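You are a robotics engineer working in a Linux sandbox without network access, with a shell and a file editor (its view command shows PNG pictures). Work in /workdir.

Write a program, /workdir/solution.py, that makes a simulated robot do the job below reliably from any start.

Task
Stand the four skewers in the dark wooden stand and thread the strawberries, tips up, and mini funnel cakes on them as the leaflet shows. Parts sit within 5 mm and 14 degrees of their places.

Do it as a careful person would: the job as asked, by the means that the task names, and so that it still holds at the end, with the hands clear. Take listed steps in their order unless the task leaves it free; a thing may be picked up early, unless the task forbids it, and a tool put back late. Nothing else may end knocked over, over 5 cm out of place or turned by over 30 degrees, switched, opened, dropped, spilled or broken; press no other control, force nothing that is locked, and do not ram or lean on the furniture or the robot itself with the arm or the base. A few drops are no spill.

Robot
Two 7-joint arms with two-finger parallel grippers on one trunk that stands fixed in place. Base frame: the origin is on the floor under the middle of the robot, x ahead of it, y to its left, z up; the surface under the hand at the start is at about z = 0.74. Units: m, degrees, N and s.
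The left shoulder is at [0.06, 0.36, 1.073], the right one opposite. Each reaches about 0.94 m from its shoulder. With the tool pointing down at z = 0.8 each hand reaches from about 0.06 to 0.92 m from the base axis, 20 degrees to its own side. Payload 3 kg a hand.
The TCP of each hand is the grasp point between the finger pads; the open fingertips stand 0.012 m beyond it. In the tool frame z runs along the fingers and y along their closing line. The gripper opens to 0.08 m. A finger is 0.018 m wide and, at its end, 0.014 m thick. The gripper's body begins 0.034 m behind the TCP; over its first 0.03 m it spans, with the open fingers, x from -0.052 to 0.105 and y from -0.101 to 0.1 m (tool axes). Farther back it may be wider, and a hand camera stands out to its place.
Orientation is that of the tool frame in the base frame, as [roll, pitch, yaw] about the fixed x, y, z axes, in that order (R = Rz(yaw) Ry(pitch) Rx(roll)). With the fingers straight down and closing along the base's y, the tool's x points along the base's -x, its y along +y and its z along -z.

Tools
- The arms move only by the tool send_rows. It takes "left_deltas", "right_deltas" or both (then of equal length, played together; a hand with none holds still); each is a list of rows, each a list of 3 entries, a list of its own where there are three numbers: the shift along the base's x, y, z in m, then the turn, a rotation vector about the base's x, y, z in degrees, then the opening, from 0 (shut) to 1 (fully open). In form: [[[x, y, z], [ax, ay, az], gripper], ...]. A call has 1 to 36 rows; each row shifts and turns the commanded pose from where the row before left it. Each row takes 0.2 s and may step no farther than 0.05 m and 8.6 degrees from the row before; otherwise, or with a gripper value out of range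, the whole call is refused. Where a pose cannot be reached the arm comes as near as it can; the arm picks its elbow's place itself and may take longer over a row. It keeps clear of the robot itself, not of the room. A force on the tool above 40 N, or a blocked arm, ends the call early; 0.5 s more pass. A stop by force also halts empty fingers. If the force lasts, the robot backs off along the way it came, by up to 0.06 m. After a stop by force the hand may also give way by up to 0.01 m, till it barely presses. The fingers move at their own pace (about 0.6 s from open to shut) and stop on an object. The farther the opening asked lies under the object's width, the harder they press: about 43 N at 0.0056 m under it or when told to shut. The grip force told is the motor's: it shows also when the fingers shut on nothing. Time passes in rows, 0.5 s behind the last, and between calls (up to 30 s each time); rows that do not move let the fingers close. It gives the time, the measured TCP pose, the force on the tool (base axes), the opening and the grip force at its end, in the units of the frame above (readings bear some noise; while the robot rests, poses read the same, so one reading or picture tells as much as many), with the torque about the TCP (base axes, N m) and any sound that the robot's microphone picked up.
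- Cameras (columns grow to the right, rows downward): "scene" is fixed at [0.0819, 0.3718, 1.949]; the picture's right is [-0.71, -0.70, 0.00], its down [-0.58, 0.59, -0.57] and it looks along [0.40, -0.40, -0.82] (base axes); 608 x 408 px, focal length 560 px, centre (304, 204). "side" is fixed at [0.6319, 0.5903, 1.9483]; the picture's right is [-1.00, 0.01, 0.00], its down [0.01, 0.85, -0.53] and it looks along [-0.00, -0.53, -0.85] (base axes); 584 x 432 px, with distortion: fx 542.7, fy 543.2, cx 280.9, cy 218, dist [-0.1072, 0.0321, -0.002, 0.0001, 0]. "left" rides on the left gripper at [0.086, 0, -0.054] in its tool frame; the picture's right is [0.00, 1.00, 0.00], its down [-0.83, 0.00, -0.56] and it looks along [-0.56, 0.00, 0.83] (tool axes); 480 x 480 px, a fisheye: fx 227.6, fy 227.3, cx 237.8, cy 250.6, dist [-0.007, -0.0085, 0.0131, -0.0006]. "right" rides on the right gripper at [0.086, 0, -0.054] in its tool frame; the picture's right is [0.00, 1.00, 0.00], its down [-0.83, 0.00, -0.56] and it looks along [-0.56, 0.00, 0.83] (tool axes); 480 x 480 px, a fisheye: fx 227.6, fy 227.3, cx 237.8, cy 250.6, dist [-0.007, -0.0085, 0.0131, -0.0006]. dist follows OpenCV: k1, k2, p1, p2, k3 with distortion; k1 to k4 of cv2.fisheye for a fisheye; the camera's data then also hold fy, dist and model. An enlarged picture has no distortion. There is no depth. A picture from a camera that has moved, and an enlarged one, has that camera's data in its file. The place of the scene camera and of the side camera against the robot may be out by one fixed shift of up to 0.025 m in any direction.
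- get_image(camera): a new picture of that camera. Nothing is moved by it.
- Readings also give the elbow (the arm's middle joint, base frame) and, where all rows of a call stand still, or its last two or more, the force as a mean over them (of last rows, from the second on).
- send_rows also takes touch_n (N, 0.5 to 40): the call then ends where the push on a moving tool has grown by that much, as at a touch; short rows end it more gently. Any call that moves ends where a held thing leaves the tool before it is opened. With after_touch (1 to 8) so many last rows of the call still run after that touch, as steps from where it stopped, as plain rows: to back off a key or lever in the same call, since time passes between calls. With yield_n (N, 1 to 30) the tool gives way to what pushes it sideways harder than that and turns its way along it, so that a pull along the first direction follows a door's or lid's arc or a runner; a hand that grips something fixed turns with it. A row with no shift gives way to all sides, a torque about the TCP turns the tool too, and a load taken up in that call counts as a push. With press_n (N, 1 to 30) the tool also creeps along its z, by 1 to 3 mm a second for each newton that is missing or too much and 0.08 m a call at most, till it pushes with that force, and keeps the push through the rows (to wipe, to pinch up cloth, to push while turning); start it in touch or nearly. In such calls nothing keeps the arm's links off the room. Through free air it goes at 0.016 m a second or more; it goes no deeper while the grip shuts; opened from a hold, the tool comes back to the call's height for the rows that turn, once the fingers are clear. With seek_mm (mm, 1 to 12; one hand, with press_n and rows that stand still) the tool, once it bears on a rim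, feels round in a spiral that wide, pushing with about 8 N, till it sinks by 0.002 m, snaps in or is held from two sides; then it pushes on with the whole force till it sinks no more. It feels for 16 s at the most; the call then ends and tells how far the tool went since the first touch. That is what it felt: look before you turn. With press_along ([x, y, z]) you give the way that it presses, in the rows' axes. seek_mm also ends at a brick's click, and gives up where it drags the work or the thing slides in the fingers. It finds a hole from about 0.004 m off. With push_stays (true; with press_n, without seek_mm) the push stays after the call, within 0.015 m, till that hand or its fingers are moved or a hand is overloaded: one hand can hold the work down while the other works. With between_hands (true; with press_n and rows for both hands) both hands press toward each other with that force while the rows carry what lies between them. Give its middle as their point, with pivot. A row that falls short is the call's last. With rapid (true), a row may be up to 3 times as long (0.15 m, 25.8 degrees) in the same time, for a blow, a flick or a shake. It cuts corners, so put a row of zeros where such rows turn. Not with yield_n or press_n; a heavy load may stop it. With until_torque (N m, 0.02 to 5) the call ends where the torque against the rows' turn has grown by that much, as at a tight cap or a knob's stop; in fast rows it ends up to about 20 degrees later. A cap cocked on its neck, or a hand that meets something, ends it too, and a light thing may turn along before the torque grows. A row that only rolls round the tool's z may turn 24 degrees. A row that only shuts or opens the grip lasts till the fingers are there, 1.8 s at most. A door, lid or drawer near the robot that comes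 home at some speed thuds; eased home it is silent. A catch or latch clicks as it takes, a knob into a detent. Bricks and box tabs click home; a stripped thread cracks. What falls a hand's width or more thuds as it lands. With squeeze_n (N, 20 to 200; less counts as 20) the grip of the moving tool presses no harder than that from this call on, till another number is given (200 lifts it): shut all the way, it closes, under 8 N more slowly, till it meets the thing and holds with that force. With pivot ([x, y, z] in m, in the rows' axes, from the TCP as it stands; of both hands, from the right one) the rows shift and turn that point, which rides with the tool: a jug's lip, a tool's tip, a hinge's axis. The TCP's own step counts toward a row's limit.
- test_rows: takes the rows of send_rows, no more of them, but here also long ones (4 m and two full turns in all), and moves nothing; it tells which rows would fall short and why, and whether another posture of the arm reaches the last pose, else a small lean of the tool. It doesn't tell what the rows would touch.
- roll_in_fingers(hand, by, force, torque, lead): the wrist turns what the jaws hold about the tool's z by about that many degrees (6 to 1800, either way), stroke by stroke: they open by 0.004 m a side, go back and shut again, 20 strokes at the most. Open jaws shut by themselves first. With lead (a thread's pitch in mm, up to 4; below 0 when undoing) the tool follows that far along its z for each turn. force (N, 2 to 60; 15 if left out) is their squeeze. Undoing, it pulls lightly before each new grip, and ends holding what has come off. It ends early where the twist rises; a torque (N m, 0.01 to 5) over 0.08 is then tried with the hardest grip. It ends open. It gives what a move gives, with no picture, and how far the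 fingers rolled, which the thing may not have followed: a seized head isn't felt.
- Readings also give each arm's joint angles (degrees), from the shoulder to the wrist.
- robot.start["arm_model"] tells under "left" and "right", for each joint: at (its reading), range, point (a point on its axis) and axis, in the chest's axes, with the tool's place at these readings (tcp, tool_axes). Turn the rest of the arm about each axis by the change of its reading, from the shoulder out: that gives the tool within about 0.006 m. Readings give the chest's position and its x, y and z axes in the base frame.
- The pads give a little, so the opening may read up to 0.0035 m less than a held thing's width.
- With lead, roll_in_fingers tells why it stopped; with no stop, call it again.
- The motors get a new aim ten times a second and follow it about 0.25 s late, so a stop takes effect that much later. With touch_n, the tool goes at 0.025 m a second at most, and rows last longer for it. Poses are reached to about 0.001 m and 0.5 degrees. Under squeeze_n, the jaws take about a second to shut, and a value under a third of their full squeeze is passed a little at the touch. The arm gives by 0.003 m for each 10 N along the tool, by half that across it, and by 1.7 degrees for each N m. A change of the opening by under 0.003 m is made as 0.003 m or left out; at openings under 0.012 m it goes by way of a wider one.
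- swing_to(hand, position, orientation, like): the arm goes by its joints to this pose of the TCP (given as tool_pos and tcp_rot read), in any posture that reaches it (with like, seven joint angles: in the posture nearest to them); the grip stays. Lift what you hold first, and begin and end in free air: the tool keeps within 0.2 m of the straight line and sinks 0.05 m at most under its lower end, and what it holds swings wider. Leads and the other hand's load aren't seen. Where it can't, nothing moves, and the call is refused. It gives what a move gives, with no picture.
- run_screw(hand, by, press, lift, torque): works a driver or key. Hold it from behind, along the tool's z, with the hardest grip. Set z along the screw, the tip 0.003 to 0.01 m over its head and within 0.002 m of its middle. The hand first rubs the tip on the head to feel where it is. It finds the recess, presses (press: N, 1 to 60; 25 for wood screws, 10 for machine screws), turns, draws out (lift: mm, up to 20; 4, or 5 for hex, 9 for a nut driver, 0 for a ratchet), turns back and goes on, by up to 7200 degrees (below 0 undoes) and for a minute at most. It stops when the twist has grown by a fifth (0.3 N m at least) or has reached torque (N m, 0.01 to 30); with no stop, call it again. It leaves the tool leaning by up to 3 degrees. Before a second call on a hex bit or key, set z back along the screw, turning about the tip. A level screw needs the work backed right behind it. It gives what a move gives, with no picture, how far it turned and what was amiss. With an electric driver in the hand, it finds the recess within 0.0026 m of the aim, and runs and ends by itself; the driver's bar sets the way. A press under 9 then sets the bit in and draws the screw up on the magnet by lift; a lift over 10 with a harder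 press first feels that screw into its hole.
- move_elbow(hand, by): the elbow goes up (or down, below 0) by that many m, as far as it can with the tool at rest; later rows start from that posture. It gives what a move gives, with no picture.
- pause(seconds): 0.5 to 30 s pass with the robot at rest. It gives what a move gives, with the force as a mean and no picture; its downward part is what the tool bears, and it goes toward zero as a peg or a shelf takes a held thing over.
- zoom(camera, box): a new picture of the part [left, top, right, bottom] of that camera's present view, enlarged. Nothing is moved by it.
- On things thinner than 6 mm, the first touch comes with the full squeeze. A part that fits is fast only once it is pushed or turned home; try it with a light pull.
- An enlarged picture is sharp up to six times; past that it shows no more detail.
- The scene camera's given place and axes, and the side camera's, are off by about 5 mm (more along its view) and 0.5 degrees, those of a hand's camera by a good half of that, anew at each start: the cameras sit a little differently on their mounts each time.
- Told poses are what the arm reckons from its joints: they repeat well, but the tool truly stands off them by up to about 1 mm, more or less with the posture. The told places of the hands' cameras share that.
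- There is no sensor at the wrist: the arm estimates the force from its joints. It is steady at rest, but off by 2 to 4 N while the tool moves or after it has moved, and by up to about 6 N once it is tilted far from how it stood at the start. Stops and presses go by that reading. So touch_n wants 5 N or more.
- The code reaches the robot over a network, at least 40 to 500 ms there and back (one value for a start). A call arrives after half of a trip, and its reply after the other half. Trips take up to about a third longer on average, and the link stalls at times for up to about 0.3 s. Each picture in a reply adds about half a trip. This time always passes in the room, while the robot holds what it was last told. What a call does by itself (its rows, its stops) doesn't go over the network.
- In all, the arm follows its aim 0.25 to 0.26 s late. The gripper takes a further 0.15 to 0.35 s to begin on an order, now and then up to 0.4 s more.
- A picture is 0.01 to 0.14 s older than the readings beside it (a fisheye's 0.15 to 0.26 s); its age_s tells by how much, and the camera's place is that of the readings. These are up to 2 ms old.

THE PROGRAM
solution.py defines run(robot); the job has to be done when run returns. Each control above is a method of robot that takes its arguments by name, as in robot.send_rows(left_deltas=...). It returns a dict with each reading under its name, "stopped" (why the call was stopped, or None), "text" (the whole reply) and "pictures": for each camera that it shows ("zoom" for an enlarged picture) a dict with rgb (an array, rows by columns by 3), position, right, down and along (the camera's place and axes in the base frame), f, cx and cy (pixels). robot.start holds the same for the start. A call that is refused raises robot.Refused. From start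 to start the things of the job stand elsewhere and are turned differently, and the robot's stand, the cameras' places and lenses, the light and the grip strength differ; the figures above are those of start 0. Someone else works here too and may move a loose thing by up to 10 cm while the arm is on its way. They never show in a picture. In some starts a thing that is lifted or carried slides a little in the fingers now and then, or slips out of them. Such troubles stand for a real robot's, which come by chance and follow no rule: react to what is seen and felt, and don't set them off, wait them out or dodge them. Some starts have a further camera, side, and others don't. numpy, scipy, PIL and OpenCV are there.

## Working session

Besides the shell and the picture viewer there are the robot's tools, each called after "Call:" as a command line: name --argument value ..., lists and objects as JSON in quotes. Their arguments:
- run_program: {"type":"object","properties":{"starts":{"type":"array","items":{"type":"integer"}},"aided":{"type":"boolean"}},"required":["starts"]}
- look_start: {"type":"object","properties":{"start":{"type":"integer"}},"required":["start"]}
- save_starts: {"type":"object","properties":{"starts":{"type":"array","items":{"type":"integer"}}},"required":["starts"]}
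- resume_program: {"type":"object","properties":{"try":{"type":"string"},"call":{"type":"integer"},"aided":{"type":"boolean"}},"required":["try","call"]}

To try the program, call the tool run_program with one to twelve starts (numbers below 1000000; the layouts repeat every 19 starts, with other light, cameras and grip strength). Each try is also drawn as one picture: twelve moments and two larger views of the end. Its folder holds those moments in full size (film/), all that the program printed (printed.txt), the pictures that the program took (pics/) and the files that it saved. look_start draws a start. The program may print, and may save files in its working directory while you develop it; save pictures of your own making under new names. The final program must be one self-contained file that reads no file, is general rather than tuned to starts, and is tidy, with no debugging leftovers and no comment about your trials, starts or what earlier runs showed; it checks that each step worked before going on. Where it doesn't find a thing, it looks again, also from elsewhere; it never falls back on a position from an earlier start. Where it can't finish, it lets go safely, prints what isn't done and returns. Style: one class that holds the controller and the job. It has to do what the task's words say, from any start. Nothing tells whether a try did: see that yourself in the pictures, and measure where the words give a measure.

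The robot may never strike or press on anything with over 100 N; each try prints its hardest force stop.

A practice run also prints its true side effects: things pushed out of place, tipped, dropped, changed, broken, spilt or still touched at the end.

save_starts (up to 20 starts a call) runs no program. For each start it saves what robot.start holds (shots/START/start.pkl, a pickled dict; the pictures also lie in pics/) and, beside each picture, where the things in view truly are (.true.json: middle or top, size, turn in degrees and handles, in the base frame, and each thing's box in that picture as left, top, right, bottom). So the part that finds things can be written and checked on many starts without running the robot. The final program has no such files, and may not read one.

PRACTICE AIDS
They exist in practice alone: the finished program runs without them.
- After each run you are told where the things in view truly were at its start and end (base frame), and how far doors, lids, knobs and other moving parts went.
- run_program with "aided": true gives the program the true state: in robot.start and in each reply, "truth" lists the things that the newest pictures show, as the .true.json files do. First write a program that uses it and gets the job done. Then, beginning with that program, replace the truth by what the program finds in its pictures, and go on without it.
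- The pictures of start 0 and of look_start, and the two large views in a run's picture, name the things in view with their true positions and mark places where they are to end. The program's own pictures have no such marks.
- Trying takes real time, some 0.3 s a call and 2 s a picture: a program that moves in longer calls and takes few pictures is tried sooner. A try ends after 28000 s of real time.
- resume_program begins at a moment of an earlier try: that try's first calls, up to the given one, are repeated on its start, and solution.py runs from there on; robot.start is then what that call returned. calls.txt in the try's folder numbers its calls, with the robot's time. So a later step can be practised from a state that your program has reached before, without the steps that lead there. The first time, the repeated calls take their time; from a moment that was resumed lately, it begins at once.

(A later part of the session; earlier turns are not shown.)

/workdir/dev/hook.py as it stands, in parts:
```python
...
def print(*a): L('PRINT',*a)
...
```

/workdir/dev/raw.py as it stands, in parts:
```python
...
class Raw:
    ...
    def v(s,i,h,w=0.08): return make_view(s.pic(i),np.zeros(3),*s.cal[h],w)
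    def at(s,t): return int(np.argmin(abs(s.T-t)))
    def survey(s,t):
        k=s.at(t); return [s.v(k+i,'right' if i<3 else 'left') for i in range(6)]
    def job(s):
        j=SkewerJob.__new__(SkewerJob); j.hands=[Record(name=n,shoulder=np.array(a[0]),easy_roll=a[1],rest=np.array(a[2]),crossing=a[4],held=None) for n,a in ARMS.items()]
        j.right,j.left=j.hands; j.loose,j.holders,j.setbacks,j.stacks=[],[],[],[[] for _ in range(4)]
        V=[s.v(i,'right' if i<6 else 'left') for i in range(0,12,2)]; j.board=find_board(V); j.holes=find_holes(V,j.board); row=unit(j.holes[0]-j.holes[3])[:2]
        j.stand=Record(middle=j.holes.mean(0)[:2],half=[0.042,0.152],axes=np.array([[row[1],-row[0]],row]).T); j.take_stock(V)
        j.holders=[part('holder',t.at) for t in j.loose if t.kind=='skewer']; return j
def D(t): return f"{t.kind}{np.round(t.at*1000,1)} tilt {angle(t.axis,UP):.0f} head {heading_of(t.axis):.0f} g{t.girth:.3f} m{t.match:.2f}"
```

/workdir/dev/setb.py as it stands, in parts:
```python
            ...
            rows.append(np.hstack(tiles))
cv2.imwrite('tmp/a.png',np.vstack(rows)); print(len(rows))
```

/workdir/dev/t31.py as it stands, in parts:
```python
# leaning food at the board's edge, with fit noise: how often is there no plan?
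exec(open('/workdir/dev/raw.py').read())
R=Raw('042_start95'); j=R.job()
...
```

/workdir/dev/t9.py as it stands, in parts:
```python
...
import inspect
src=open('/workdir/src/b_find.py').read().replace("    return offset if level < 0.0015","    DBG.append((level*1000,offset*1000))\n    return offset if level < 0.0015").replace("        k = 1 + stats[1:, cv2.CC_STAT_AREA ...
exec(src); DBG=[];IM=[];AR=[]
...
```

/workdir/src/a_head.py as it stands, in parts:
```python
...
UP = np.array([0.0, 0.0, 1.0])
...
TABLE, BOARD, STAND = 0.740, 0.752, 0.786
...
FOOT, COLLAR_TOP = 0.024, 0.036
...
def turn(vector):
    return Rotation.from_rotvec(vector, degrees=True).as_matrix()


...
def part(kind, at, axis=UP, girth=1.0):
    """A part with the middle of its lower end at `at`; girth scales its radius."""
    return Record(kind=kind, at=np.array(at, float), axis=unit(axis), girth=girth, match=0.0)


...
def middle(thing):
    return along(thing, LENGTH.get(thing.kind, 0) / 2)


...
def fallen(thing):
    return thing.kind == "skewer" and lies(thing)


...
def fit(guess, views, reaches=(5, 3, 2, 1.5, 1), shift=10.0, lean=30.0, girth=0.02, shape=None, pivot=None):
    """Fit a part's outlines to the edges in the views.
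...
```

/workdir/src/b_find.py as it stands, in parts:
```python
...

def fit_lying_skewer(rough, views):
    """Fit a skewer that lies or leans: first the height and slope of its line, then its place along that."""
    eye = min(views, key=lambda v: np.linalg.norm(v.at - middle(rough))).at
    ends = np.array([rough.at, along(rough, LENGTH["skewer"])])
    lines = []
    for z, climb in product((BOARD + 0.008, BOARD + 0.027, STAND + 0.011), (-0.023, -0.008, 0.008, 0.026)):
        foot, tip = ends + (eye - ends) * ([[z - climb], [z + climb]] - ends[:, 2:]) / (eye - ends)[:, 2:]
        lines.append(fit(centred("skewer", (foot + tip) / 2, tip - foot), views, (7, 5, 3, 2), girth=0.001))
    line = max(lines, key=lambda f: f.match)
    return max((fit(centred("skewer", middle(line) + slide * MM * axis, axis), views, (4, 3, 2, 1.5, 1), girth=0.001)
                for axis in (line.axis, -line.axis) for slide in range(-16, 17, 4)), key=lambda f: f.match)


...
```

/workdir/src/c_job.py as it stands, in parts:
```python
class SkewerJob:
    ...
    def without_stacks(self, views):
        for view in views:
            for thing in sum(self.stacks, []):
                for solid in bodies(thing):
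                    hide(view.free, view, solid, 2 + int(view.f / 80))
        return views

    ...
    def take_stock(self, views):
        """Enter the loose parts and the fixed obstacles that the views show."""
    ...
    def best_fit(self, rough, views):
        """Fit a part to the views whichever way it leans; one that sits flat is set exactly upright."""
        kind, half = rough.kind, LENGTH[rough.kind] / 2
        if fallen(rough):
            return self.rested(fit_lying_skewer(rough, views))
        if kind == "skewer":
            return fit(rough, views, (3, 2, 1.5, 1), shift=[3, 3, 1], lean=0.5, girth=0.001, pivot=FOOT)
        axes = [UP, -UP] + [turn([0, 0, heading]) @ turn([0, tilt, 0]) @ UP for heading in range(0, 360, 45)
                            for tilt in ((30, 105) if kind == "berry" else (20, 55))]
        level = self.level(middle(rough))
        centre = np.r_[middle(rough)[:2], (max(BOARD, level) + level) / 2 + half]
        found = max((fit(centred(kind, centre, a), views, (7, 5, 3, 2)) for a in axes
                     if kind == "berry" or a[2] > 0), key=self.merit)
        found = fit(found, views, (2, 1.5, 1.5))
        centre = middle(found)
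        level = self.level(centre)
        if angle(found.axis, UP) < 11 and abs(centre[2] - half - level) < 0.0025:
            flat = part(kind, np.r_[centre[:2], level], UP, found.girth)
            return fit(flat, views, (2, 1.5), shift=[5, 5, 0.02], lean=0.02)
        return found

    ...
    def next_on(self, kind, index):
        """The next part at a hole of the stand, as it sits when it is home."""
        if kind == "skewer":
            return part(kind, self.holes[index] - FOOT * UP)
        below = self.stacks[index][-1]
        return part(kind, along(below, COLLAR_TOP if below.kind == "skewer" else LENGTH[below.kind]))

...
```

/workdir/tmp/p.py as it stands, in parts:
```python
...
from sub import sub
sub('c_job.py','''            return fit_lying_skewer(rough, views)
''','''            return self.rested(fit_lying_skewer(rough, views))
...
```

Call:
run_program --starts '[104,105,106,107,108,109,110,114,117,121,122,128]' --aided false

```text
start 104: the program ran to its end; ended at 1510 s after 989 calls; force stops 0; side effects: none; picture: runs/043_start104/film.png
truly, at the start (base frame, m): bamboo skewer middle [0.55, -0.075, 0.818], turned -90.0 degrees; cored strawberry middle [0.602, 0.096, 0.769], turned 47.0 degrees; mini funnel cake middle [0.494, -0.364, 0.758], turned 4.0 degrees; cored strawberry middle [0.454, -0.013, 0.757], turned -27.0 degrees; bamboo skewer middle [0.55, -0.145, 0.818], turned -90.0 degrees; mini funnel cake middle [0.496, -0.452, 0.759], turned -13.0 degrees; cored strawberry middle [0.577, 0.01, 0.769], turned 145.0 degrees; mini funnel cake middle [0.555, -0.599, 0.76], turned -150.0 degrees; bamboo skewer middle [0.55, -0.215, 0.818], turned -90.0 degrees; mini funnel cake middle [0.769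, -0.402, 0.76], turned 28.0 degrees; cored strawberry middle [0.696, 0.191, 0.769], turned -170.0 degrees; mini funnel cake middle [0.733, -0.621, 0.756], turned -54.0 degrees; bamboo skewer middle [0.55, -0.285, 0.818], turned -90.0 degrees; cored strawberry middle [0.64, 0.177, 0.769], turned -87.0 degrees; mini funnel cake middle [0.783, -0.498, 0.76], turned 44.0 degrees; cored strawberry middle [0.786, 0.235, 0.769], turned 88.0 degrees
truly, at the end (base frame, m): bamboo skewer middle [0.69, -0.066, 0.828], turned -96.0 degrees; cored strawberry middle [0.691, -0.141, 0.831], turned 18.0 degrees; mini funnel cake middle [0.691, -0.14, 0.806], turned -46.0 degrees; cored strawberry middle [0.69, -0.218, 0.831], turned 17.0 degrees; bamboo skewer middle [0.69, -0.142, 0.828], turned -110.0 degrees; mini funnel cake middle [0.69, -0.065, 0.84], turned 71.0 degrees; cored strawberry middle [0.689, -0.295, 0.815], turned 105.0 degrees; mini funnel cake middle [0.689, -0.142, 0.856], turned -115.0 degrees; bamboo skewer middle [0.69, -0.218, 0.828], turned -88.0 degrees; mini funnel cake middle [0.69, -0.217, 0.806], turned 87.0 degrees; cored strawberry middle [0.69, -0.067, 0.865], turned 172.0 degrees; mini funnel cake middle [0.69, -0.216, 0.856], turned 69.0 degrees; bamboo skewer middle [0.69, -0.294, 0.828], turned -98.0 degrees; cored strawberry middle [0.69, -0.067, 0.815], turned -173.0 degrees; mini funnel cake middle [0.69, -0.294, 0.84], turned 86.0 degrees; cored strawberry middle [0.69, -0.293, 0.865], turned 41.0 degrees
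Setback: the cake has moved
Setback: no cake is seen at place 2
Setback: no cake is seen at place 2
Setback: the cake is not seen between the fingers
Setback: no cake is seen at place 2
Setback: no cake is seen at place 2
Setback: the cake is not seen between the fingers
Setback: no cake is seen at place 1
Setback: no cake is seen at place 1

start 105: the program ran to its end; ended at 1062 s after 772 calls; force stops 0; side effects: none; picture: runs/043_start105/film.png
truly, at the start (base frame, m): bamboo skewer middle [0.55, -0.025, 0.818], turned -90.0 degrees; cored strawberry middle [0.59, 0.293, 0.769], turned 86.0 degrees; mini funnel cake middle [0.518, -0.311, 0.76], turned 114.0 degrees; cored strawberry middle [0.475, 0.115, 0.757], turned -58.0 degrees; bamboo skewer middle [0.55, -0.095, 0.818], turned -90.0 degrees; mini funnel cake middle [0.602, -0.423, 0.76], turned -23.0 degrees; cored strawberry middle [0.541, 0.083, 0.769], turned 11.0 degrees; mini funnel cake middle [0.571, -0.541, 0.76], turned -169.0 degrees; bamboo skewer middle [0.55, -0.165, 0.818], turned -90.0 degrees; mini funnel cake middle [0.783, -0.557, 0.76], turned 74.0 degrees; cored strawberry middle [0.753, 0.123, 0.769], turned 172.0 degrees; mini funnel cake middle [0.709, -0.352, 0.76], turned 146.0 degrees; bamboo skewer middle [0.55, -0.235, 0.818], turned -90.0 degrees; cored strawberry middle [0.778, 0.283, 0.769], turned -46.0 degrees; mini funnel cake middle [0.764, -0.431, 0.76], turned -1.0 degrees; cored strawberry middle [0.692, 0.111, 0.769], turned 138.0 degrees
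truly, at the end (base frame, m): bamboo skewer middle [0.69, -0.016, 0.828], turned -104.0 degrees; cored strawberry middle [0.691, -0.242, 0.865], turned 92.0 degrees; mini funnel cake middle [0.688, -0.168, 0.806], turned 120.0 degrees; cored strawberry middle [0.689, -0.168, 0.831], turned -176.0 degrees; bamboo skewer middle [0.69, -0.092, 0.828], turned -114.0 degrees; mini funnel cake middle [0.69, -0.017, 0.84], turned 12.0 degrees; cored strawberry middle [0.691, -0.244, 0.815], turned -38.0 degrees; mini funnel cake middle [0.691, -0.093, 0.856], turned -123.0 degrees; bamboo skewer middle [0.69, -0.168, 0.828], turned -127.0 degrees; mini funnel cake middle [0.689, -0.169, 0.856], turned 120.0 degrees; cored strawberry middle [0.69, -0.093, 0.831], turned 110.0 degrees; mini funnel cake middle [0.691, -0.091, 0.806], turned 153.0 degrees; bamboo skewer middle [0.69, -0.243, 0.828], turned -126.0 degrees; cored strawberry middle [0.69, -0.017, 0.865], turned -62.0 degrees; mini funnel cake middle [0.69, -0.244, 0.84], turned -6.0 degrees; cored strawberry middle [0.69, -0.015, 0.815], turned -172.0 degrees

start 106: the program ran to its end; ended at 883 s after 759 calls; force stops 0; side effects: none; picture: runs/043_start106/film.png
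truly, at the start (base frame, m): bamboo skewer middle [0.55, -0.075, 0.818], turned -90.0 degrees; cored strawberry middle [0.538, 0.073, 0.769], turned -146.0 degrees; mini funnel cake middle [0.477, -0.326, 0.754], turned 92.0 degrees; cored strawberry middle [0.483, -0.004, 0.763], turned -52.0 degrees; bamboo skewer middle [0.55, -0.145, 0.818], turned -90.0 degrees; mini funnel cake middle [0.566, -0.501, 0.76], turned -56.0 degrees; cored strawberry middle [0.602, 0.142, 0.769], turned 160.0 degrees; mini funnel cake middle [0.575, -0.644, 0.748], turned -7.0 degrees; bamboo skewer middle [0.55, -0.215, 0.818], turned -90.0 degrees; mini funnel cake middle [0.697, -0.401, 0.76], turned 111.0 degrees; cored strawberry middle [0.697, 0.041, 0.769], turned 111.0 degrees; mini funnel cake middle [0.69, -0.479, 0.76], turned 178.0 degrees; bamboo skewer middle [0.55, -0.285, 0.818], turned -90.0 degrees; cored strawberry middle [0.701, 0.108, 0.769], turned -15.0 degrees; mini funnel cake middle [0.732, -0.621, 0.756], turned -20.0 degrees; cored strawberry middle [0.753, 0.179, 0.769], turned 91.0 degrees
truly, at the end (base frame, m): bamboo skewer middle [0.69, -0.066, 0.828], turned -108.0 degrees; cored strawberry middle [0.69, -0.219, 0.831], turned -169.0 degrees; mini funnel cake middle [0.689, -0.219, 0.806], turned 137.0 degrees; cored strawberry middle [0.69, -0.142, 0.831], turned -21.0 degrees; bamboo skewer middle [0.69, -0.141, 0.828], turned -78.0 degrees; mini funnel cake middle [0.691, -0.292, 0.84], turned -40.0 degrees; cored strawberry middle [0.691, -0.293, 0.865], turned 127.0 degrees; mini funnel cake middle [0.689, -0.219, 0.856], turned -36.0 degrees; bamboo skewer middle [0.69, -0.218, 0.828], turned -105.0 degrees; mini funnel cake middle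 [0.69, -0.142, 0.806], turned 111.0 degrees; cored strawberry middle [0.691, -0.294, 0.815], turned 39.0 degrees; mini funnel cake middle [0.689, -0.065, 0.84], turned -62.0 degrees; bamboo skewer middle [0.69, -0.294, 0.828], turned -74.0 degrees; cored strawberry middle [0.689, -0.066, 0.815], turned -16.0 degrees; mini funnel cake middle [0.689, -0.142, 0.856], turned 91.0 degrees; cored strawberry middle [0.69, -0.066, 0.865], turned 74.0 degrees

start 107: the program ran to its end; ended at 1184 s after 863 calls; force stops 0; side effects: none; picture: runs/043_start107/film.png
truly, at the start (base frame, m): bamboo skewer middle [0.6, -0.025, 0.818], turned -90.0 degrees; cored strawberry middle [0.533, 0.069, 0.763], turned -131.0 degrees; mini funnel cake middle [0.617, -0.319, 0.76], turned -172.0 degrees; cored strawberry middle [0.559, 0.142, 0.769], turned -89.0 degrees; bamboo skewer middle [0.6, -0.095, 0.818], turned -90.0 degrees; mini funnel cake middle [0.625, -0.478, 0.76], turned 105.0 degrees; cored strawberry middle [0.617, 0.249, 0.769], turned 167.0 degrees; mini funnel cake middle [0.645, -0.57, 0.756], turned -87.0 degrees; bamboo skewer middle [0.6, -0.165, 0.818], turned -90.0 degrees; mini funnel cake middle [0.734, -0.369, 0.76], turned -72.0 degrees; cored strawberry middle [0.669, 0.178, 0.769], turned 70.0 degrees; mini funnel cake middle [0.72, -0.547, 0.76], turned -106.0 degrees; bamboo skewer middle [0.6, -0.235, 0.818], turned -90.0 degrees; cored strawberry middle [0.765, 0.163, 0.769], turned -55.0 degrees; mini funnel cake middle [0.824, -0.469, 0.76], turned 156.0 degrees; cored strawberry middle [0.832, 0.235, 0.769], turned 81.0 degrees
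truly, at the end (base frame, m): bamboo skewer middle [0.74, -0.016, 0.828], turned -122.0 degrees; cored strawberry middle [0.74, -0.244, 0.815], turned 132.0 degrees; mini funnel cake middle [0.741, -0.091, 0.806], turned -158.0 degrees; cored strawberry middle [0.74, -0.092, 0.831], turned -111.0 degrees; bamboo skewer middle [0.74, -0.091, 0.828], turned -126.0 degrees; mini funnel cake middle [0.74, -0.245, 0.84], turned 125.0 degrees; cored strawberry middle [0.74, -0.015, 0.865], turned 86.0 degrees; mini funnel cake middle [0.739, -0.168, 0.856], turned -93.0 degrees; bamboo skewer middle [0.74, -0.168, 0.828], turned -132.0 degrees; mini funnel cake middle [0.739, -0.167, 0.806], turned -45.0 degrees; cored strawberry middle [0.74, -0.015, 0.815], turned 44.0 degrees; mini funnel cake middle [0.74, -0.093, 0.856], turned -67.0 degrees; bamboo skewer middle [0.74, -0.244, 0.828], turned -62.0 degrees; cored strawberry middle [0.741, -0.167, 0.831], turned -143.0 degrees; mini funnel cake middle [0.74, -0.016, 0.84], turned -171.0 degrees; cored strawberry middle [0.74, -0.243, 0.865], turned 21.0 degrees
Setback: the berry has moved
Setback: no berry is seen at place 1
Setback: no berry is seen at place 1

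start 108: the program ran to its end; ended at 1005 s after 794 calls; force stops 0; side effects: none; picture: runs/043_start108/film.png
truly, at the start (base frame, m): bamboo skewer middle [0.55, -0.075, 0.818], turned -90.0 degrees; cored strawberry middle [0.58, 0.096, 0.769], turned -162.0 degrees; mini funnel cake middle [0.585, -0.354, 0.76], turned -173.0 degrees; cored strawberry middle [0.51, 0.096, 0.769], turned -170.0 degrees; bamboo skewer middle [0.55, -0.145, 0.818], turned -90.0 degrees; mini funnel cake middle [0.61, -0.527, 0.76], turned 114.0 degrees; cored strawberry middle [0.573, 0.22, 0.769], turned -172.0 degrees; mini funnel cake middle [0.574, -0.619, 0.757], turned 111.0 degrees; bamboo skewer middle [0.55, -0.215, 0.818], turned -90.0 degrees; mini funnel cake middle [0.772, -0.48, 0.76], turned 3.0 degrees; cored strawberry middle [0.608, -0.025, 0.769], turned -40.0 degrees; mini funnel cake middle [0.722, -0.403, 0.76], turned -20.0 degrees; bamboo skewer middle [0.55, -0.285, 0.818], turned -90.0 degrees; cored strawberry middle [0.792, 0.055, 0.769], turned -121.0 degrees; mini funnel cake middle [0.768, -0.594, 0.76], turned 154.0 degrees; cored strawberry middle [0.757, 0.142, 0.769], turned -35.0 degrees
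truly, at the end (base frame, m): bamboo skewer middle [0.69, -0.066, 0.828], turned -93.0 degrees; cored strawberry middle [0.69, -0.142, 0.831], turned -146.0 degrees; mini funnel cake middle [0.691, -0.141, 0.806], turned 178.0 degrees; cored strawberry middle [0.69, -0.22, 0.831], turned 160.0 degrees; bamboo skewer middle [0.69, -0.142, 0.828], turned -127.0 degrees; mini funnel cake middle [0.69, -0.295, 0.84], turned 140.0 degrees; cored strawberry middle [0.691, -0.066, 0.865], turned 169.0 degrees; mini funnel cake middle [0.689, -0.22, 0.856], turned -133.0 degrees; bamboo skewer middle [0.69, -0.219, 0.828], turned -119.0 degrees; mini funnel cake middle [0.69, -0.068, 0.84], turned 44.0 degrees; cored strawberry middle [0.689, -0.295, 0.815], turned 4.0 degrees; mini funnel cake middle [0.69, -0.22, 0.806], turned -11.0 degrees; bamboo skewer middle [0.69, -0.294, 0.828], turned -120.0 degrees; cored strawberry middle [0.69, -0.294, 0.865], turned 147.0 degrees; mini funnel cake middle [0.69, -0.143, 0.856], turned -177.0 degrees; cored strawberry middle [0.69, -0.067, 0.815], turned -55.0 degrees

start 109: the program ran to its end; ended at 1088 s after 871 calls; force stops 0; side effects: none; picture: runs/043_start109/film.png
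truly, at the start (base frame, m): bamboo skewer middle [0.55, 0.075, 0.818], turned -90.0 degrees; cored strawberry middle [0.594, 0.443, 0.756], turned -35.0 degrees; mini funnel cake middle [0.559, -0.214, 0.76], turned 30.0 degrees; cored strawberry middle [0.52, 0.136, 0.769], turned 70.0 degrees; bamboo skewer middle [0.55, 0.005, 0.818], turned -90.0 degrees; mini funnel cake middle [0.582, -0.36, 0.76], turned -13.0 degrees; cored strawberry middle [0.57, 0.194, 0.769], turned 90.0 degrees; mini funnel cake middle [0.605, -0.449, 0.76], turned -120.0 degrees; bamboo skewer middle [0.55, -0.065, 0.818], turned -90.0 degrees; mini funnel cake middle [0.785, -0.284, 0.76], turned -2.0 degrees; cored strawberry middle [0.679, 0.231, 0.769], turned -147.0 degrees; mini funnel cake middle [0.725, -0.356, 0.76], turned -105.0 degrees; bamboo skewer middle [0.55, -0.135, 0.818], turned -90.0 degrees; cored strawberry middle [0.774, 0.215, 0.769], turned 143.0 degrees; mini funnel cake middle [0.783, -0.449, 0.76], turned -55.0 degrees; cored strawberry middle [0.687, 0.298, 0.769], turned -44.0 degrees
truly, at the end (base frame, m): bamboo skewer middle [0.69, 0.084, 0.828], turned -116.0 degrees; cored strawberry middle [0.69, 0.083, 0.865], turned -105.0 degrees; mini funnel cake middle [0.69, 0.01, 0.806], turned 50.0 degrees; cored strawberry middle [0.69, -0.144, 0.815], turned 40.0 degrees; bamboo skewer middle [0.69, 0.009, 0.828], turned -111.0 degrees; mini funnel cake middle [0.691, -0.144, 0.84], turned -7.0 degrees; cored strawberry middle [0.69, -0.143, 0.865], turned 54.0 degrees; mini funnel cake middle [0.691, -0.068, 0.856], turned -90.0 degrees; bamboo skewer middle [0.69, -0.068, 0.828], turned -118.0 degrees; mini funnel cake middle [0.69, -0.066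, 0.806], turned 35.0 degrees; cored strawberry middle [0.69, 0.009, 0.831], turned -162.0 degrees; mini funnel cake middle [0.691, 0.084, 0.84], turned -97.0 degrees; bamboo skewer middle [0.69, -0.144, 0.828], turned -134.0 degrees; cored strawberry middle [0.689, 0.084, 0.815], turned 115.0 degrees; mini funnel cake middle [0.691, 0.009, 0.856], turned 14.0 degrees; cored strawberry middle [0.69, -0.067, 0.831], turned -72.0 degrees
Setback: the berry has moved
Setback: no berry is seen at place 1
Setback: no berry is seen at place 1

start 110: the program ran to its end; ended at 1288 s after 831 calls; force stops 0; side effects: none; picture: runs/043_start110/film.png
truly, at the start (base frame, m): bamboo skewer middle [0.55, 0.075, 0.818], turned -90.0 degrees; cored strawberry middle [0.575, 0.132, 0.769], turned 78.0 degrees; mini funnel cake middle [0.514, -0.195, 0.76], turned 87.0 degrees; cored strawberry middle [0.483, 0.177, 0.763], turned 158.0 degrees; bamboo skewer middle [0.55, 0.005, 0.818], turned -90.0 degrees; mini funnel cake middle [0.571, -0.487, 0.748], turned 162.0 degrees; cored strawberry middle [0.596, 0.324, 0.769], turned -9.0 degrees; mini funnel cake middle [0.557, -0.385, 0.76], turned -176.0 degrees; bamboo skewer middle [0.55, -0.065, 0.818], turned -90.0 degrees; mini funnel cake middle [0.775, -0.311, 0.76], turned 171.0 degrees; cored strawberry middle [0.623, 0.219, 0.769], turned 121.0 degrees; mini funnel cake middle [0.642, -0.387, 0.76], turned 161.0 degrees; bamboo skewer middle [0.55, -0.135, 0.818], turned -90.0 degrees; cored strawberry middle [0.699, 0.234, 0.769], turned 159.0 degrees; mini funnel cake middle [0.795, -0.429, 0.76], turned -111.0 degrees; cored strawberry middle [0.787, 0.365, 0.769], turned -139.0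 degrees
truly, at the end (base frame, m): bamboo skewer middle [0.69, 0.084, 0.828], turned -114.0 degrees; cored strawberry middle [0.69, -0.143, 0.815], turned 36.0 degrees; mini funnel cake middle [0.69, 0.006, 0.806], turned 101.0 degrees; cored strawberry middle [0.691, -0.144, 0.865], turned 73.0 degrees; bamboo skewer middle [0.69, 0.008, 0.828], turned -105.0 degrees; mini funnel cake middle [0.689, -0.069, 0.856], turned 146.0 degrees; cored strawberry middle [0.69, -0.068, 0.831], turned -39.0 degrees; mini funnel cake middle [0.69, -0.143, 0.84], turned -155.0 degrees; bamboo skewer middle [0.69, -0.068, 0.828], turned 68.0 degrees; mini funnel cake middle [0.691, -0.069, 0.806], turned 174.0 degrees; cored strawberry middle [0.691, 0.084, 0.815], turned 87.0 degrees; mini funnel cake middle [0.691, 0.083, 0.84], turned -91.0 degrees; bamboo skewer middle [0.69, -0.144, 0.828], turned -126.0 degrees; cored strawberry middle [0.69, 0.008, 0.831], turned 143.0 degrees; mini funnel cake middle [0.69, 0.007, 0.856], turned -35.0 degrees; cored strawberry middle [0.69, 0.083, 0.865], turned -134.0 degrees
Setback: the left arm stopped: stopped in row 4 (left hand): the held thing left the tool; the commanded pose is now the measured one
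Setback: no skewer is seen at place 3
Setback: no skewer is seen at place 3

start 114: the program ran to its end; ended at 1025 s after 836 calls; force stops 0; side effects: none; picture: runs/043_start114/film.png
truly, at the start (base frame, m): bamboo skewer middle [0.6, -0.075, 0.818], turned -90.0 degrees; cored strawberry middle [0.533, 0.02, 0.763], turned -136.0 degrees; mini funnel cake middle [0.516, -0.332, 0.748], turned -105.0 degrees; cored strawberry middle [0.621, 0.041, 0.769], turned 99.0 degrees; bamboo skewer middle [0.6, -0.145, 0.818], turned -90.0 degrees; mini funnel cake middle [0.588, -0.445, 0.76], turned -175.0 degrees; cored strawberry middle [0.64, 0.246, 0.769], turned -172.0 degrees; mini funnel cake middle [0.652, -0.533, 0.76], turned -157.0 degrees; bamboo skewer middle [0.6, -0.215, 0.818], turned -90.0 degrees; mini funnel cake middle [0.666, -0.423, 0.76], turned 102.0 degrees; cored strawberry middle [0.842, 0.081, 0.769], turned 72.0 degrees; mini funnel cake middle [0.843, -0.496, 0.76], turned -36.0 degrees; bamboo skewer middle [0.6, -0.285, 0.818], turned -90.0 degrees; cored strawberry middle [0.683, 0.046, 0.769], turned -7.0 degrees; mini funnel cake middle [0.737, -0.597, 0.76], turned -48.0 degrees; cored strawberry middle [0.767, 0.141, 0.769], turned -138.0 degrees
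truly, at the end (base frame, m): bamboo skewer middle [0.74, -0.294, 0.828], turned -141.0 degrees; cored strawberry middle [0.741, -0.294, 0.865], turned 144.0 degrees; mini funnel cake middle [0.742, -0.217, 0.806], turned -54.0 degrees; cored strawberry middle [0.739, -0.294, 0.815], turned 62.0 degrees; bamboo skewer middle [0.74, -0.066, 0.828], turned -107.0 degrees; mini funnel cake middle [0.74, -0.067, 0.84], turned -143.0 degrees; cored strawberry middle [0.741, -0.065, 0.865], turned -159.0 degrees; mini funnel cake middle [0.742, -0.294, 0.84], turned -140.0 degrees; bamboo skewer middle [0.74, -0.141, 0.828], turned -104.0 degrees; mini funnel cake middle [0.741, -0.141, 0.806], turned 126.0 degrees; cored strawberry middle [0.74, -0.141, 0.831], turned 13.0 degrees; mini funnel cake middle [0.74, -0.218, 0.856], turned -3.0 degrees; bamboo skewer middle [0.74, -0.217, 0.828], turned -111.0 degrees; cored strawberry middle [0.739, -0.065, 0.815], turned -91.0 degrees; mini funnel cake middle [0.739, -0.142, 0.856], turned -14.0 degrees; cored strawberry middle [0.74, -0.217, 0.831], turned -171.0 degrees
Setback: there is no free way to take the berry
Setback: no berry is seen at place 2
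Setback: no berry is seen at place 2

start 117: the program ran to its end; ended at 950 s after 561 calls; force stops 0; side effects: none; picture: runs/043_start117/film.png
truly, at the start (base frame, m): bamboo skewer middle [0.55, 0.075, 0.818], turned -90.0 degrees; cored strawberry middle [0.592, 0.445, 0.756], turned -7.0 degrees; mini funnel cake middle [0.472, -0.238, 0.748], turned 162.0 degrees; cored strawberry middle [0.558, 0.166, 0.769], turned -137.0 degrees; bamboo skewer middle [0.55, 0.005, 0.818], turned -90.0 degrees; mini funnel cake middle [0.573, -0.35, 0.76], turned -94.0 degrees; cored strawberry middle [0.582, 0.29, 0.769], turned 159.0 degrees; mini funnel cake middle [0.592, -0.487, 0.748], turned -79.0 degrees; bamboo skewer middle [0.55, -0.065, 0.818], turned -90.0 degrees; mini funnel cake middle [0.608, -0.246, 0.76], turned 80.0 degrees; cored strawberry middle [0.733, 0.371, 0.769], turned 167.0 degrees; mini funnel cake middle [0.78, -0.38, 0.76], turned 33.0 degrees; bamboo skewer middle [0.55, -0.135, 0.818], turned -90.0 degrees; cored strawberry middle [0.652, 0.308, 0.769], turned 33.0 degrees; mini funnel cake middle [0.78, -0.273, 0.76], turned -48.0 degrees; cored strawberry middle [0.659, 0.38, 0.769], turned 17.0 degrees
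truly, at the end (base frame, m): bamboo skewer middle [0.545, 0.076, 0.818], turned -90.0 degrees; cored strawberry middle [0.592, 0.445, 0.756], turned -7.0 degrees; mini funnel cake middle [0.472, -0.238, 0.748], turned 162.0 degrees; cored strawberry middle [0.558, 0.166, 0.769], turned -138.0 degrees; bamboo skewer middle [0.69, 0.084, 0.828], turned -55.0 degrees; mini funnel cake middle [0.573, -0.35, 0.76], turned -94.0 degrees; cored strawberry middle [0.582, 0.29, 0.769], turned 159.0 degrees; mini funnel cake middle [0.592, -0.487, 0.748], turned -79.0 degrees; bamboo skewer middle [0.69, 0.008, 0.828], turned -55.0 degrees; mini funnel cake middle [0.608, -0.246, 0.76], turned 80.0 degrees; cored strawberry middle [0.733, 0.371, 0.769], turned 167.0 degrees; mini funnel cake middle [0.78, -0.38, 0.76], turned 33.0 degrees; bamboo skewer middle [0.69, -0.068, 0.828], turned -95.0 degrees; cored strawberry middle [0.652, 0.308, 0.769], turned 33.0 degrees; mini funnel cake middle [0.78, -0.273, 0.76], turned -48.0 degrees; cored strawberry middle [0.659, 0.38, 0.769], turned 17.0 degrees
Setback: the left arm stopped: stopped in row 7 (left hand): the held thing left the tool; the commanded pose is now the measured one
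Setback: no skewer is seen at place 1
Setback: no skewer is seen at place 1
Setback: the skewer is not clearly where it was seen
Setback: no skewer is seen at place 4
Setback: no skewer is seen at place 4
Setback: the skewer has moved
Setback: no skewer is seen at place 4
Setback: no skewer is seen at place 4
Setback: the skewer is not clearly where it was seen
Setback: no skewer is seen at place 4
Setback: no skewer is seen at place 4
Setback: the skewer is not clearly where it was seen
Setback: no skewer is seen at place 4
Setback: no skewer is seen at place 4
Setback: the skewer has moved
Setback: no skewer is seen at place 4
Setback: no skewer is seen at place 4
Setback: the skewer is not clearly where it was seen
Setback: no skewer is seen at place 4
Setback: no skewer is seen at place 4
Setback: the skewer is not clearly where it was seen
Setback: no skewer is seen at place 4
Setback: no skewer is seen at place 4
Setback: the skewer is not clearly where it was seen
Setback: no skewer is seen at place 4
Setback: no skewer is seen at place 4
Setback: the skewer is not clearly where it was seen
Setback: no skewer is seen at place 4
Setback: no skewer is seen at place 4
Setback: the skewer is not clearly where it was seen
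Setback: no skewer is seen at place 4
Setback: no skewer is seen at place 4
Setback: the skewer did not get to place 4
Not done at place 1 from the left: berry, cake, berry
Not done at place 2 from the left: cake, berry, cake
Not done at place 3 from the left: cake, berry, cake
Not done at place 4 from the left: skewer, berry, cake, berry

start 121: the program ran to its end; ended at 1391 s after 871 calls; force stops 0; side effects: none; picture: runs/043_start121/film.png
truly, at the start (base frame, m): bamboo skewer middle [0.6, 0.025, 0.818], turned -90.0 degrees; cored strawberry middle [0.585, 0.101, 0.769], turned 165.0 degrees; mini funnel cake middle [0.522, -0.245, 0.748], turned -61.0 degrees; cored strawberry middle [0.519, 0.13, 0.757], turned -108.0 degrees; bamboo skewer middle [0.6, -0.045, 0.818], turned -90.0 degrees; mini funnel cake middle [0.646, -0.426, 0.76], turned -18.0 degrees; cored strawberry middle [0.649, 0.267, 0.769], turned -62.0 degrees; mini funnel cake middle [0.624, -0.522, 0.756], turned 3.0 degrees; bamboo skewer middle [0.6, -0.115, 0.818], turned -90.0 degrees; mini funnel cake middle [0.736, -0.348, 0.76], turned 81.0 degrees; cored strawberry middle [0.707, 0.394, 0.756], turned 0.0 degrees; mini funnel cake middle [0.843, -0.371, 0.76], turned 127.0 degrees; bamboo skewer middle [0.6, -0.185, 0.818], turned -90.0 degrees; cored strawberry middle [0.748, 0.181, 0.769], turned 9.0 degrees; mini funnel cake middle [0.734, -0.439, 0.76], turned -109.0 degrees; cored strawberry middle [0.822, 0.294, 0.769], turned -45.0 degrees
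truly, at the end (base frame, m): bamboo skewer middle [0.74, -0.118, 0.828], turned -88.0 degrees; cored strawberry middle [0.741, -0.194, 0.815], turned 110.0 degrees; mini funnel cake middle [0.74, -0.117, 0.806], turned -4.0 degrees; cored strawberry middle [0.74, -0.042, 0.831], turned 148.0 degrees; bamboo skewer middle [0.74, -0.194, 0.828], turned -81.0 degrees; mini funnel cake middle [0.74, -0.042, 0.856], turned 17.0 degrees; cored strawberry middle [0.741, -0.118, 0.831], turned -50.0 degrees; mini funnel cake middle [0.74, -0.117, 0.856], turned -12.0 degrees; bamboo skewer middle [0.74, 0.034, 0.828], turned -50.0 degrees; mini funnel cake middle [0.74, -0.041, 0.806], turned 169.0 degrees; cored strawberry middle [0.741, -0.193, 0.865], turned 150.0 degrees; mini funnel cake middle [0.74, 0.033, 0.84], turned 137.0 degrees; bamboo skewer middle [0.74, -0.042, 0.828], turned -66.0 degrees; cored strawberry middle [0.739, 0.034, 0.815], turned -3.0 degrees; mini funnel cake middle [0.741, -0.193, 0.84], turned -92.0 degrees; cored strawberry middle [0.74, 0.033, 0.865], turned -69.0 degrees
Setback: the cake has moved
Setback: no cake is seen at place 2
Setback: no cake is seen at place 2

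start 122: the program ran to its end; ended at 1123 s after 883 calls; force stops 0; side effects: none; picture: runs/043_start122/film.png
truly, at the start (base frame, m): bamboo skewer middle [0.55, -0.125, 0.818], turned -90.0 degrees; cored strawberry middle [0.604, 0.079, 0.769], turned 176.0 degrees; mini funnel cake middle [0.507, -0.441, 0.76], turned -32.0 degrees; cored strawberry middle [0.457, -0.011, 0.756], turned -100.0 degrees; bamboo skewer middle [0.55, -0.195, 0.818], turned -90.0 degrees; mini funnel cake middle [0.556, -0.516, 0.76], turned -90.0 degrees; cored strawberry middle [0.601, 0.181, 0.769], turned 134.0 degrees; mini funnel cake middle [0.582, -0.675, 0.755], turned 55.0 degrees; bamboo skewer middle [0.55, -0.265, 0.818], turned -90.0 degrees; mini funnel cake middle [0.684, -0.512, 0.76], turned 126.0 degrees; cored strawberry middle [0.629, 0.024, 0.769], turned 170.0 degrees; mini funnel cake middle [0.788, -0.54, 0.76], turned 31.0 degrees; bamboo skewer middle [0.55, -0.335, 0.818], turned -90.0 degrees; cored strawberry middle [0.79, 0.029, 0.769], turned -150.0 degrees; mini funnel cake middle [0.724, -0.622, 0.76], turned 162.0 degrees; cored strawberry middle [0.69, 0.087, 0.769], turned 50.0 degrees
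truly, at the end (base frame, m): bamboo skewer middle [0.69, -0.116, 0.828], turned -72.0 degrees; cored strawberry middle [0.69, -0.268, 0.831], turned 139.0 degrees; mini funnel cake middle [0.691, -0.192, 0.806], turned 31.0 degrees; cored strawberry middle [0.689, -0.343, 0.815], turned 176.0 degrees; bamboo skewer middle [0.69, -0.192, 0.828], turned -127.0 degrees; mini funnel cake middle [0.691, -0.115, 0.84], turned -51.0 degrees; cored strawberry middle [0.691, -0.115, 0.865], turned 113.0 degrees; mini funnel cake middle [0.69, -0.268, 0.856], turned 57.0 degrees; bamboo skewer middle [0.69, -0.268, 0.828], turned -84.0 degrees; mini funnel cake middle [0.69, -0.268, 0.806], turned 145.0 degrees; cored strawberry middle [0.691, -0.116, 0.815], turned 157.0 degrees; mini funnel cake middle [0.689, -0.345, 0.84], turned 4.0 degrees; bamboo skewer middle [0.69, -0.344, 0.828], turned -118.0 degrees; cored strawberry middle [0.69, -0.344, 0.865], turned -76.0 degrees; mini funnel cake middle [0.69, -0.193, 0.856], turned -164.0 degrees; cored strawberry middle [0.69, -0.192, 0.831], turned 51.0 degrees
Setback: the cake is not seen between the fingers
Setback: no cake is seen at place 3
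Setback: no cake is seen at place 3

start 128: the program ran to its end; ended at 1017 s after 819 calls; force stops 0; side effects: none; picture: runs/043_start128/film.png
truly, at the start (base frame, m): bamboo skewer middle [0.55, 0.075, 0.818], turned -90.0 degrees; cored strawberry middle [0.594, 0.443, 0.756], turned -35.0 degrees; mini funnel cake middle [0.559, -0.214, 0.76], turned 30.0 degrees; cored strawberry middle [0.52, 0.136, 0.769], turned 70.0 degrees; bamboo skewer middle [0.55, 0.005, 0.818], turned -90.0 degrees; mini funnel cake middle [0.582, -0.36, 0.76], turned -13.0 degrees; cored strawberry middle [0.57, 0.194, 0.769], turned 90.0 degrees; mini funnel cake middle [0.605, -0.449, 0.76], turned -120.0 degrees; bamboo skewer middle [0.55, -0.065, 0.818], turned -90.0 degrees; mini funnel cake middle [0.785, -0.284, 0.76], turned -2.0 degrees; cored strawberry middle [0.679, 0.231, 0.769], turned -147.0 degrees; mini funnel cake middle [0.725, -0.356, 0.76], turned -105.0 degrees; bamboo skewer middle [0.55, -0.135, 0.818], turned -90.0 degrees; cored strawberry middle [0.774, 0.215, 0.769], turned 143.0 degrees; mini funnel cake middle [0.783, -0.449, 0.76], turned -55.0 degrees; cored strawberry middle [0.687, 0.298, 0.769], turned -44.0 degrees
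truly, at the end (base frame, m): bamboo skewer middle [0.69, 0.084, 0.828], turned -82.0 degrees; cored strawberry middle [0.691, 0.084, 0.865], turned -109.0 degrees; mini funnel cake middle [0.69, 0.007, 0.806], turned 54.0 degrees; cored strawberry middle [0.69, -0.144, 0.815], turned 37.0 degrees; bamboo skewer middle [0.69, 0.008, 0.828], turned -99.0 degrees; mini funnel cake middle [0.69, -0.145, 0.84], turned -7.0 degrees; cored strawberry middle [0.69, -0.143, 0.865], turned 55.0 degrees; mini funnel cake middle [0.69, -0.069, 0.856], turned -85.0 degrees; bamboo skewer middle [0.69, -0.068, 0.828], turned -79.0 degrees; mini funnel cake middle [0.69, -0.068, 0.806], turned 30.0 degrees; cored strawberry middle [0.691, 0.084, 0.815], turned -157.0 degrees; mini funnel cake middle [0.69, 0.084, 0.84], turned -30.0 degrees; bamboo skewer middle [0.69, -0.144, 0.828], turned -130.0 degrees; cored strawberry middle [0.69, 0.008, 0.831], turned 121.0 degrees; mini funnel cake middle [0.69, 0.007, 0.856], turned 7.0 degrees; cored strawberry middle [0.69, -0.069, 0.831], turned -79.0 degrees
```

```bash
cd /workdir
python3 - <<'E'
exec(open('/workdir/dev/raw.py').read())
R=Raw('043_start117'); P=np.array([.548,.075,.818]); tiles=[]
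for i,c in enumerate(R.C):
    A=np.array([c['right'],c['down'],c['along']]).T; d=(P-c['position'])@A; px=d[:2]/d[2]*c['f']+[c['cx'],c['cy']]
    if np.abs(px-240).max()<110 and c['f']/d[2]>1800 and R.T[i]<420:
        t=cv2.resize(cv2.imread(R.F[i].replace('.json','.png')),(250,250),interpolation=cv2.INTER_AREA); cv2.putText(t,f"{i} t{R.T[i]:.0f} z{c['position'][2]:.3f}",(2,14),0,0.45,(0,255,255),1); tiles.append(t)
print(len(tiles)); tiles=tiles[:15]; tiles+=[tiles[0]*0]*(-len(tiles)%5)
cv2.imwrite('tmp/a.png',np.vstack([np.hstack(tiles[i:i+5]) for i in range(0,len(tiles),5)]))
E
```

```text
9
```

View /workdir/tmp/a.png

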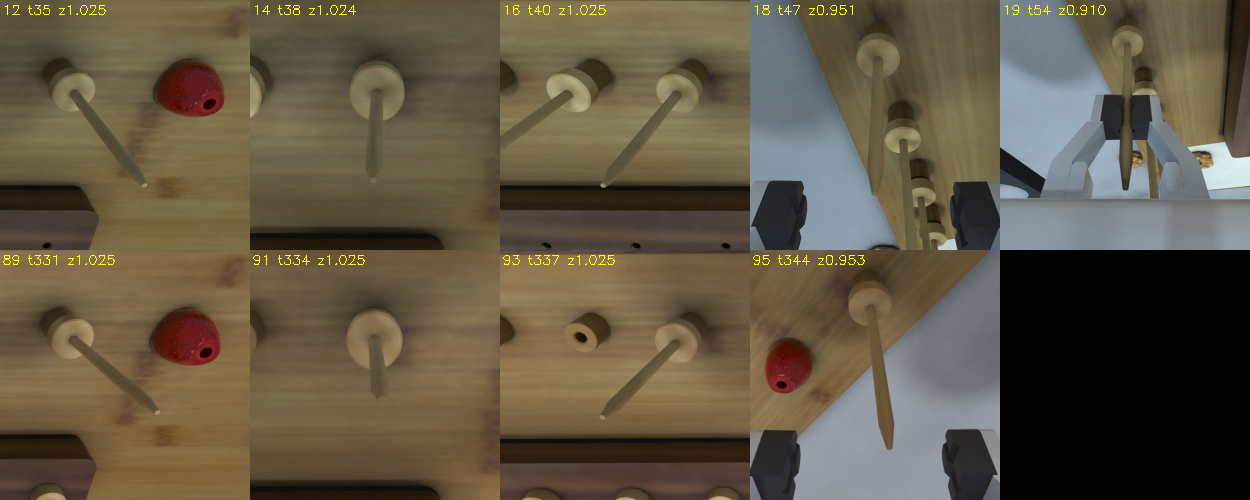

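```bash
cd /workdir; python3 - <<'E'
import sys; sys.path.insert(0,'dev'); from sub import sub
sub('b_find.py','''def fit_lying_skewer(rough, views):''','''def fit_standing_skewer(rough, views):
    """Fit a skewer in its holder, where it stands upright or leans against the side of the bore."""
    def attempt(axis, lean):
        guess = part("skewer", rough.at * [1, 1, 0] + UP * (rough.at[2] + FOOT) - axis * FOOT, axis)
        return fit(guess, views, (3, 2, 1.5, 1), shift=[3, 3, 1], lean=lean, girth=0.001, pivot=FOOT)

    upright = attempt(UP, 0.5)
    if upright.match > 0.65:
        return upright
    leaning = max((attempt(turn([0, 0, heading]) @ turn([0, tilt, 0]) @ UP, 3)
                   for tilt, step in ((4, 60), (9, 30)) for heading in range(0, 360, step)), key=lambda f: f.match)
    return leaning if leaning.match > max(upright.match + 0.08, 0.4) else upright


def fit_lying_skewer(rough, views):''')
sub('c_job.py','''            return fit(rough, views, (3, 2, 1.5, 1), shift=[3, 3, 1], lean=0.5, girth=0.001, pivot=FOOT)
''','''            return fit_standing_skewer(rough, views)
''')
E
cat > dev/t32.py <<'E'
exec(open('/workdir/dev/raw.py').read())
R=Raw('043_start117'); j=R.job(); print([D(t) for t in j.loose if t.kind=='skewer'])
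def both(th,V):
    t0=time.time(); a=fit(th,V,(3,2,1.5,1),shift=[3,3,1],lean=0.5,girth=0.001,pivot=FOOT); t1=time.time(); b=fit_standing_skewer(th,V)
    print('  old',D(a),'| new',D(b),np.round(middle(b)*1000,1),'%.2f %.2fs'%(t1-t0,time.time()-t1)); return b
th=part('skewer',[.550,.075,BOARD])
both(th,[R.v(i,'left') for i in (12,14,16)])
for h in ('right','left'): b=both(th,[R.v(i,h) for i in (89,91,93)])
for i in range(3): j.stacks[i].append(j.next_on('skewer',i))
sur=[k for k,c in enumerate(R.C) if k>12 and abs(c['position'][2]-1.0945)<0.003 and c['f']<500 and c['position'][1]<-0.42]
j.holders=j.holders[:4]
for k in sur[1:7]:
    t0=time.time(); V=j.without_stacks(R.survey(R.T[k])); j.take_stock(V); print(R.T[k],'%.0fs'%(time.time()-t0),['%s%.0f,%.0f:%.2f'%('L' if fallen(t) else 's',*middle(t)[:2]*1000,t.match) for t in j.loose if t.kind=='skewer'])
E
python3 dev/t32.py; grep -h "fit \[.*,.*,.*\] skewer" runs/041*/log.txt | grep -o " m0\.[0-9]*" | sort | uniq -c | tr '\n' ' '
```

```text
['skewer[550. -64. 752.] tilt 0 head 0 g1.000 m0.74', 'skewer[550.  76. 752.] tilt 0 head 0 g1.000 m0.73', 'skewer[ 550. -134.  752.] tilt 0 head 0 g1.000 m0.65', 'skewer[548.   6. 752.] tilt 0 head 0 g1.000 m0.55']
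  old skewer[550.7  75.5 751.6] tilt 0 head -136 g1.000 m0.68 | new skewer[550.7  75.5 751.6] tilt 0 head -136 g1.000 m0.68 [550.5  75.3 817.6] 0.03 0.03s
  old skewer[549.2  76.4 751.7] tilt 0 head -174 g1.000 m0.29 | new skewer[552.1  75.6 751.6] tilt 5 head 164 g1.000 m0.72 [546.1  77.3 817.3] 0.03 0.58s
  old skewer[552.6  76.3 752.6] tilt 2 head -156 g1.000 m0.19 | new skewer[552.1  79.  752. ] tilt 5 head 164 g1.000 m0.72 [546.1  80.7 817.7] 0.04 0.58s
290.7 3s ['s548,78:0.76']
365.0 2s ['s548,78:0.84']
427.4 7s ['s546,76:0.33', 's738,-370:0.15', 'L686,-146:0.13']
491.8 4s ['s548,78:0.84']
567.6 6s ['s546,76:0.38', 's736,-272:0.14', 'L686,-156:0.13']
635.9 7s ['s548,78:0.29', 's740,-276:0.16', 's742,-364:0.15']
      2  m0.40       1  m0.41       2  m0.45       1  m0.46       1  m0.47       1  m0.48       3  m0.49       3  m0.50       3  m0.51       2  m0.52       1  m0.53       3  m0.54       5  m0.55       1  m0.56       2  m0.57       3  m0.58       4  m0.59       5  m0.60       2  m0.61       6  m0.62       3  m0.63       3  m0.64       5  m0.65       3  m0.66       4  m0.67       1  m0.68       4  m0.69       2  m0.70       3  m0.71       6  m0.72       3  m0.73       2  m0.74       2  m0.76       2  m0.77       1  m0.78       1  m0.80 
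```

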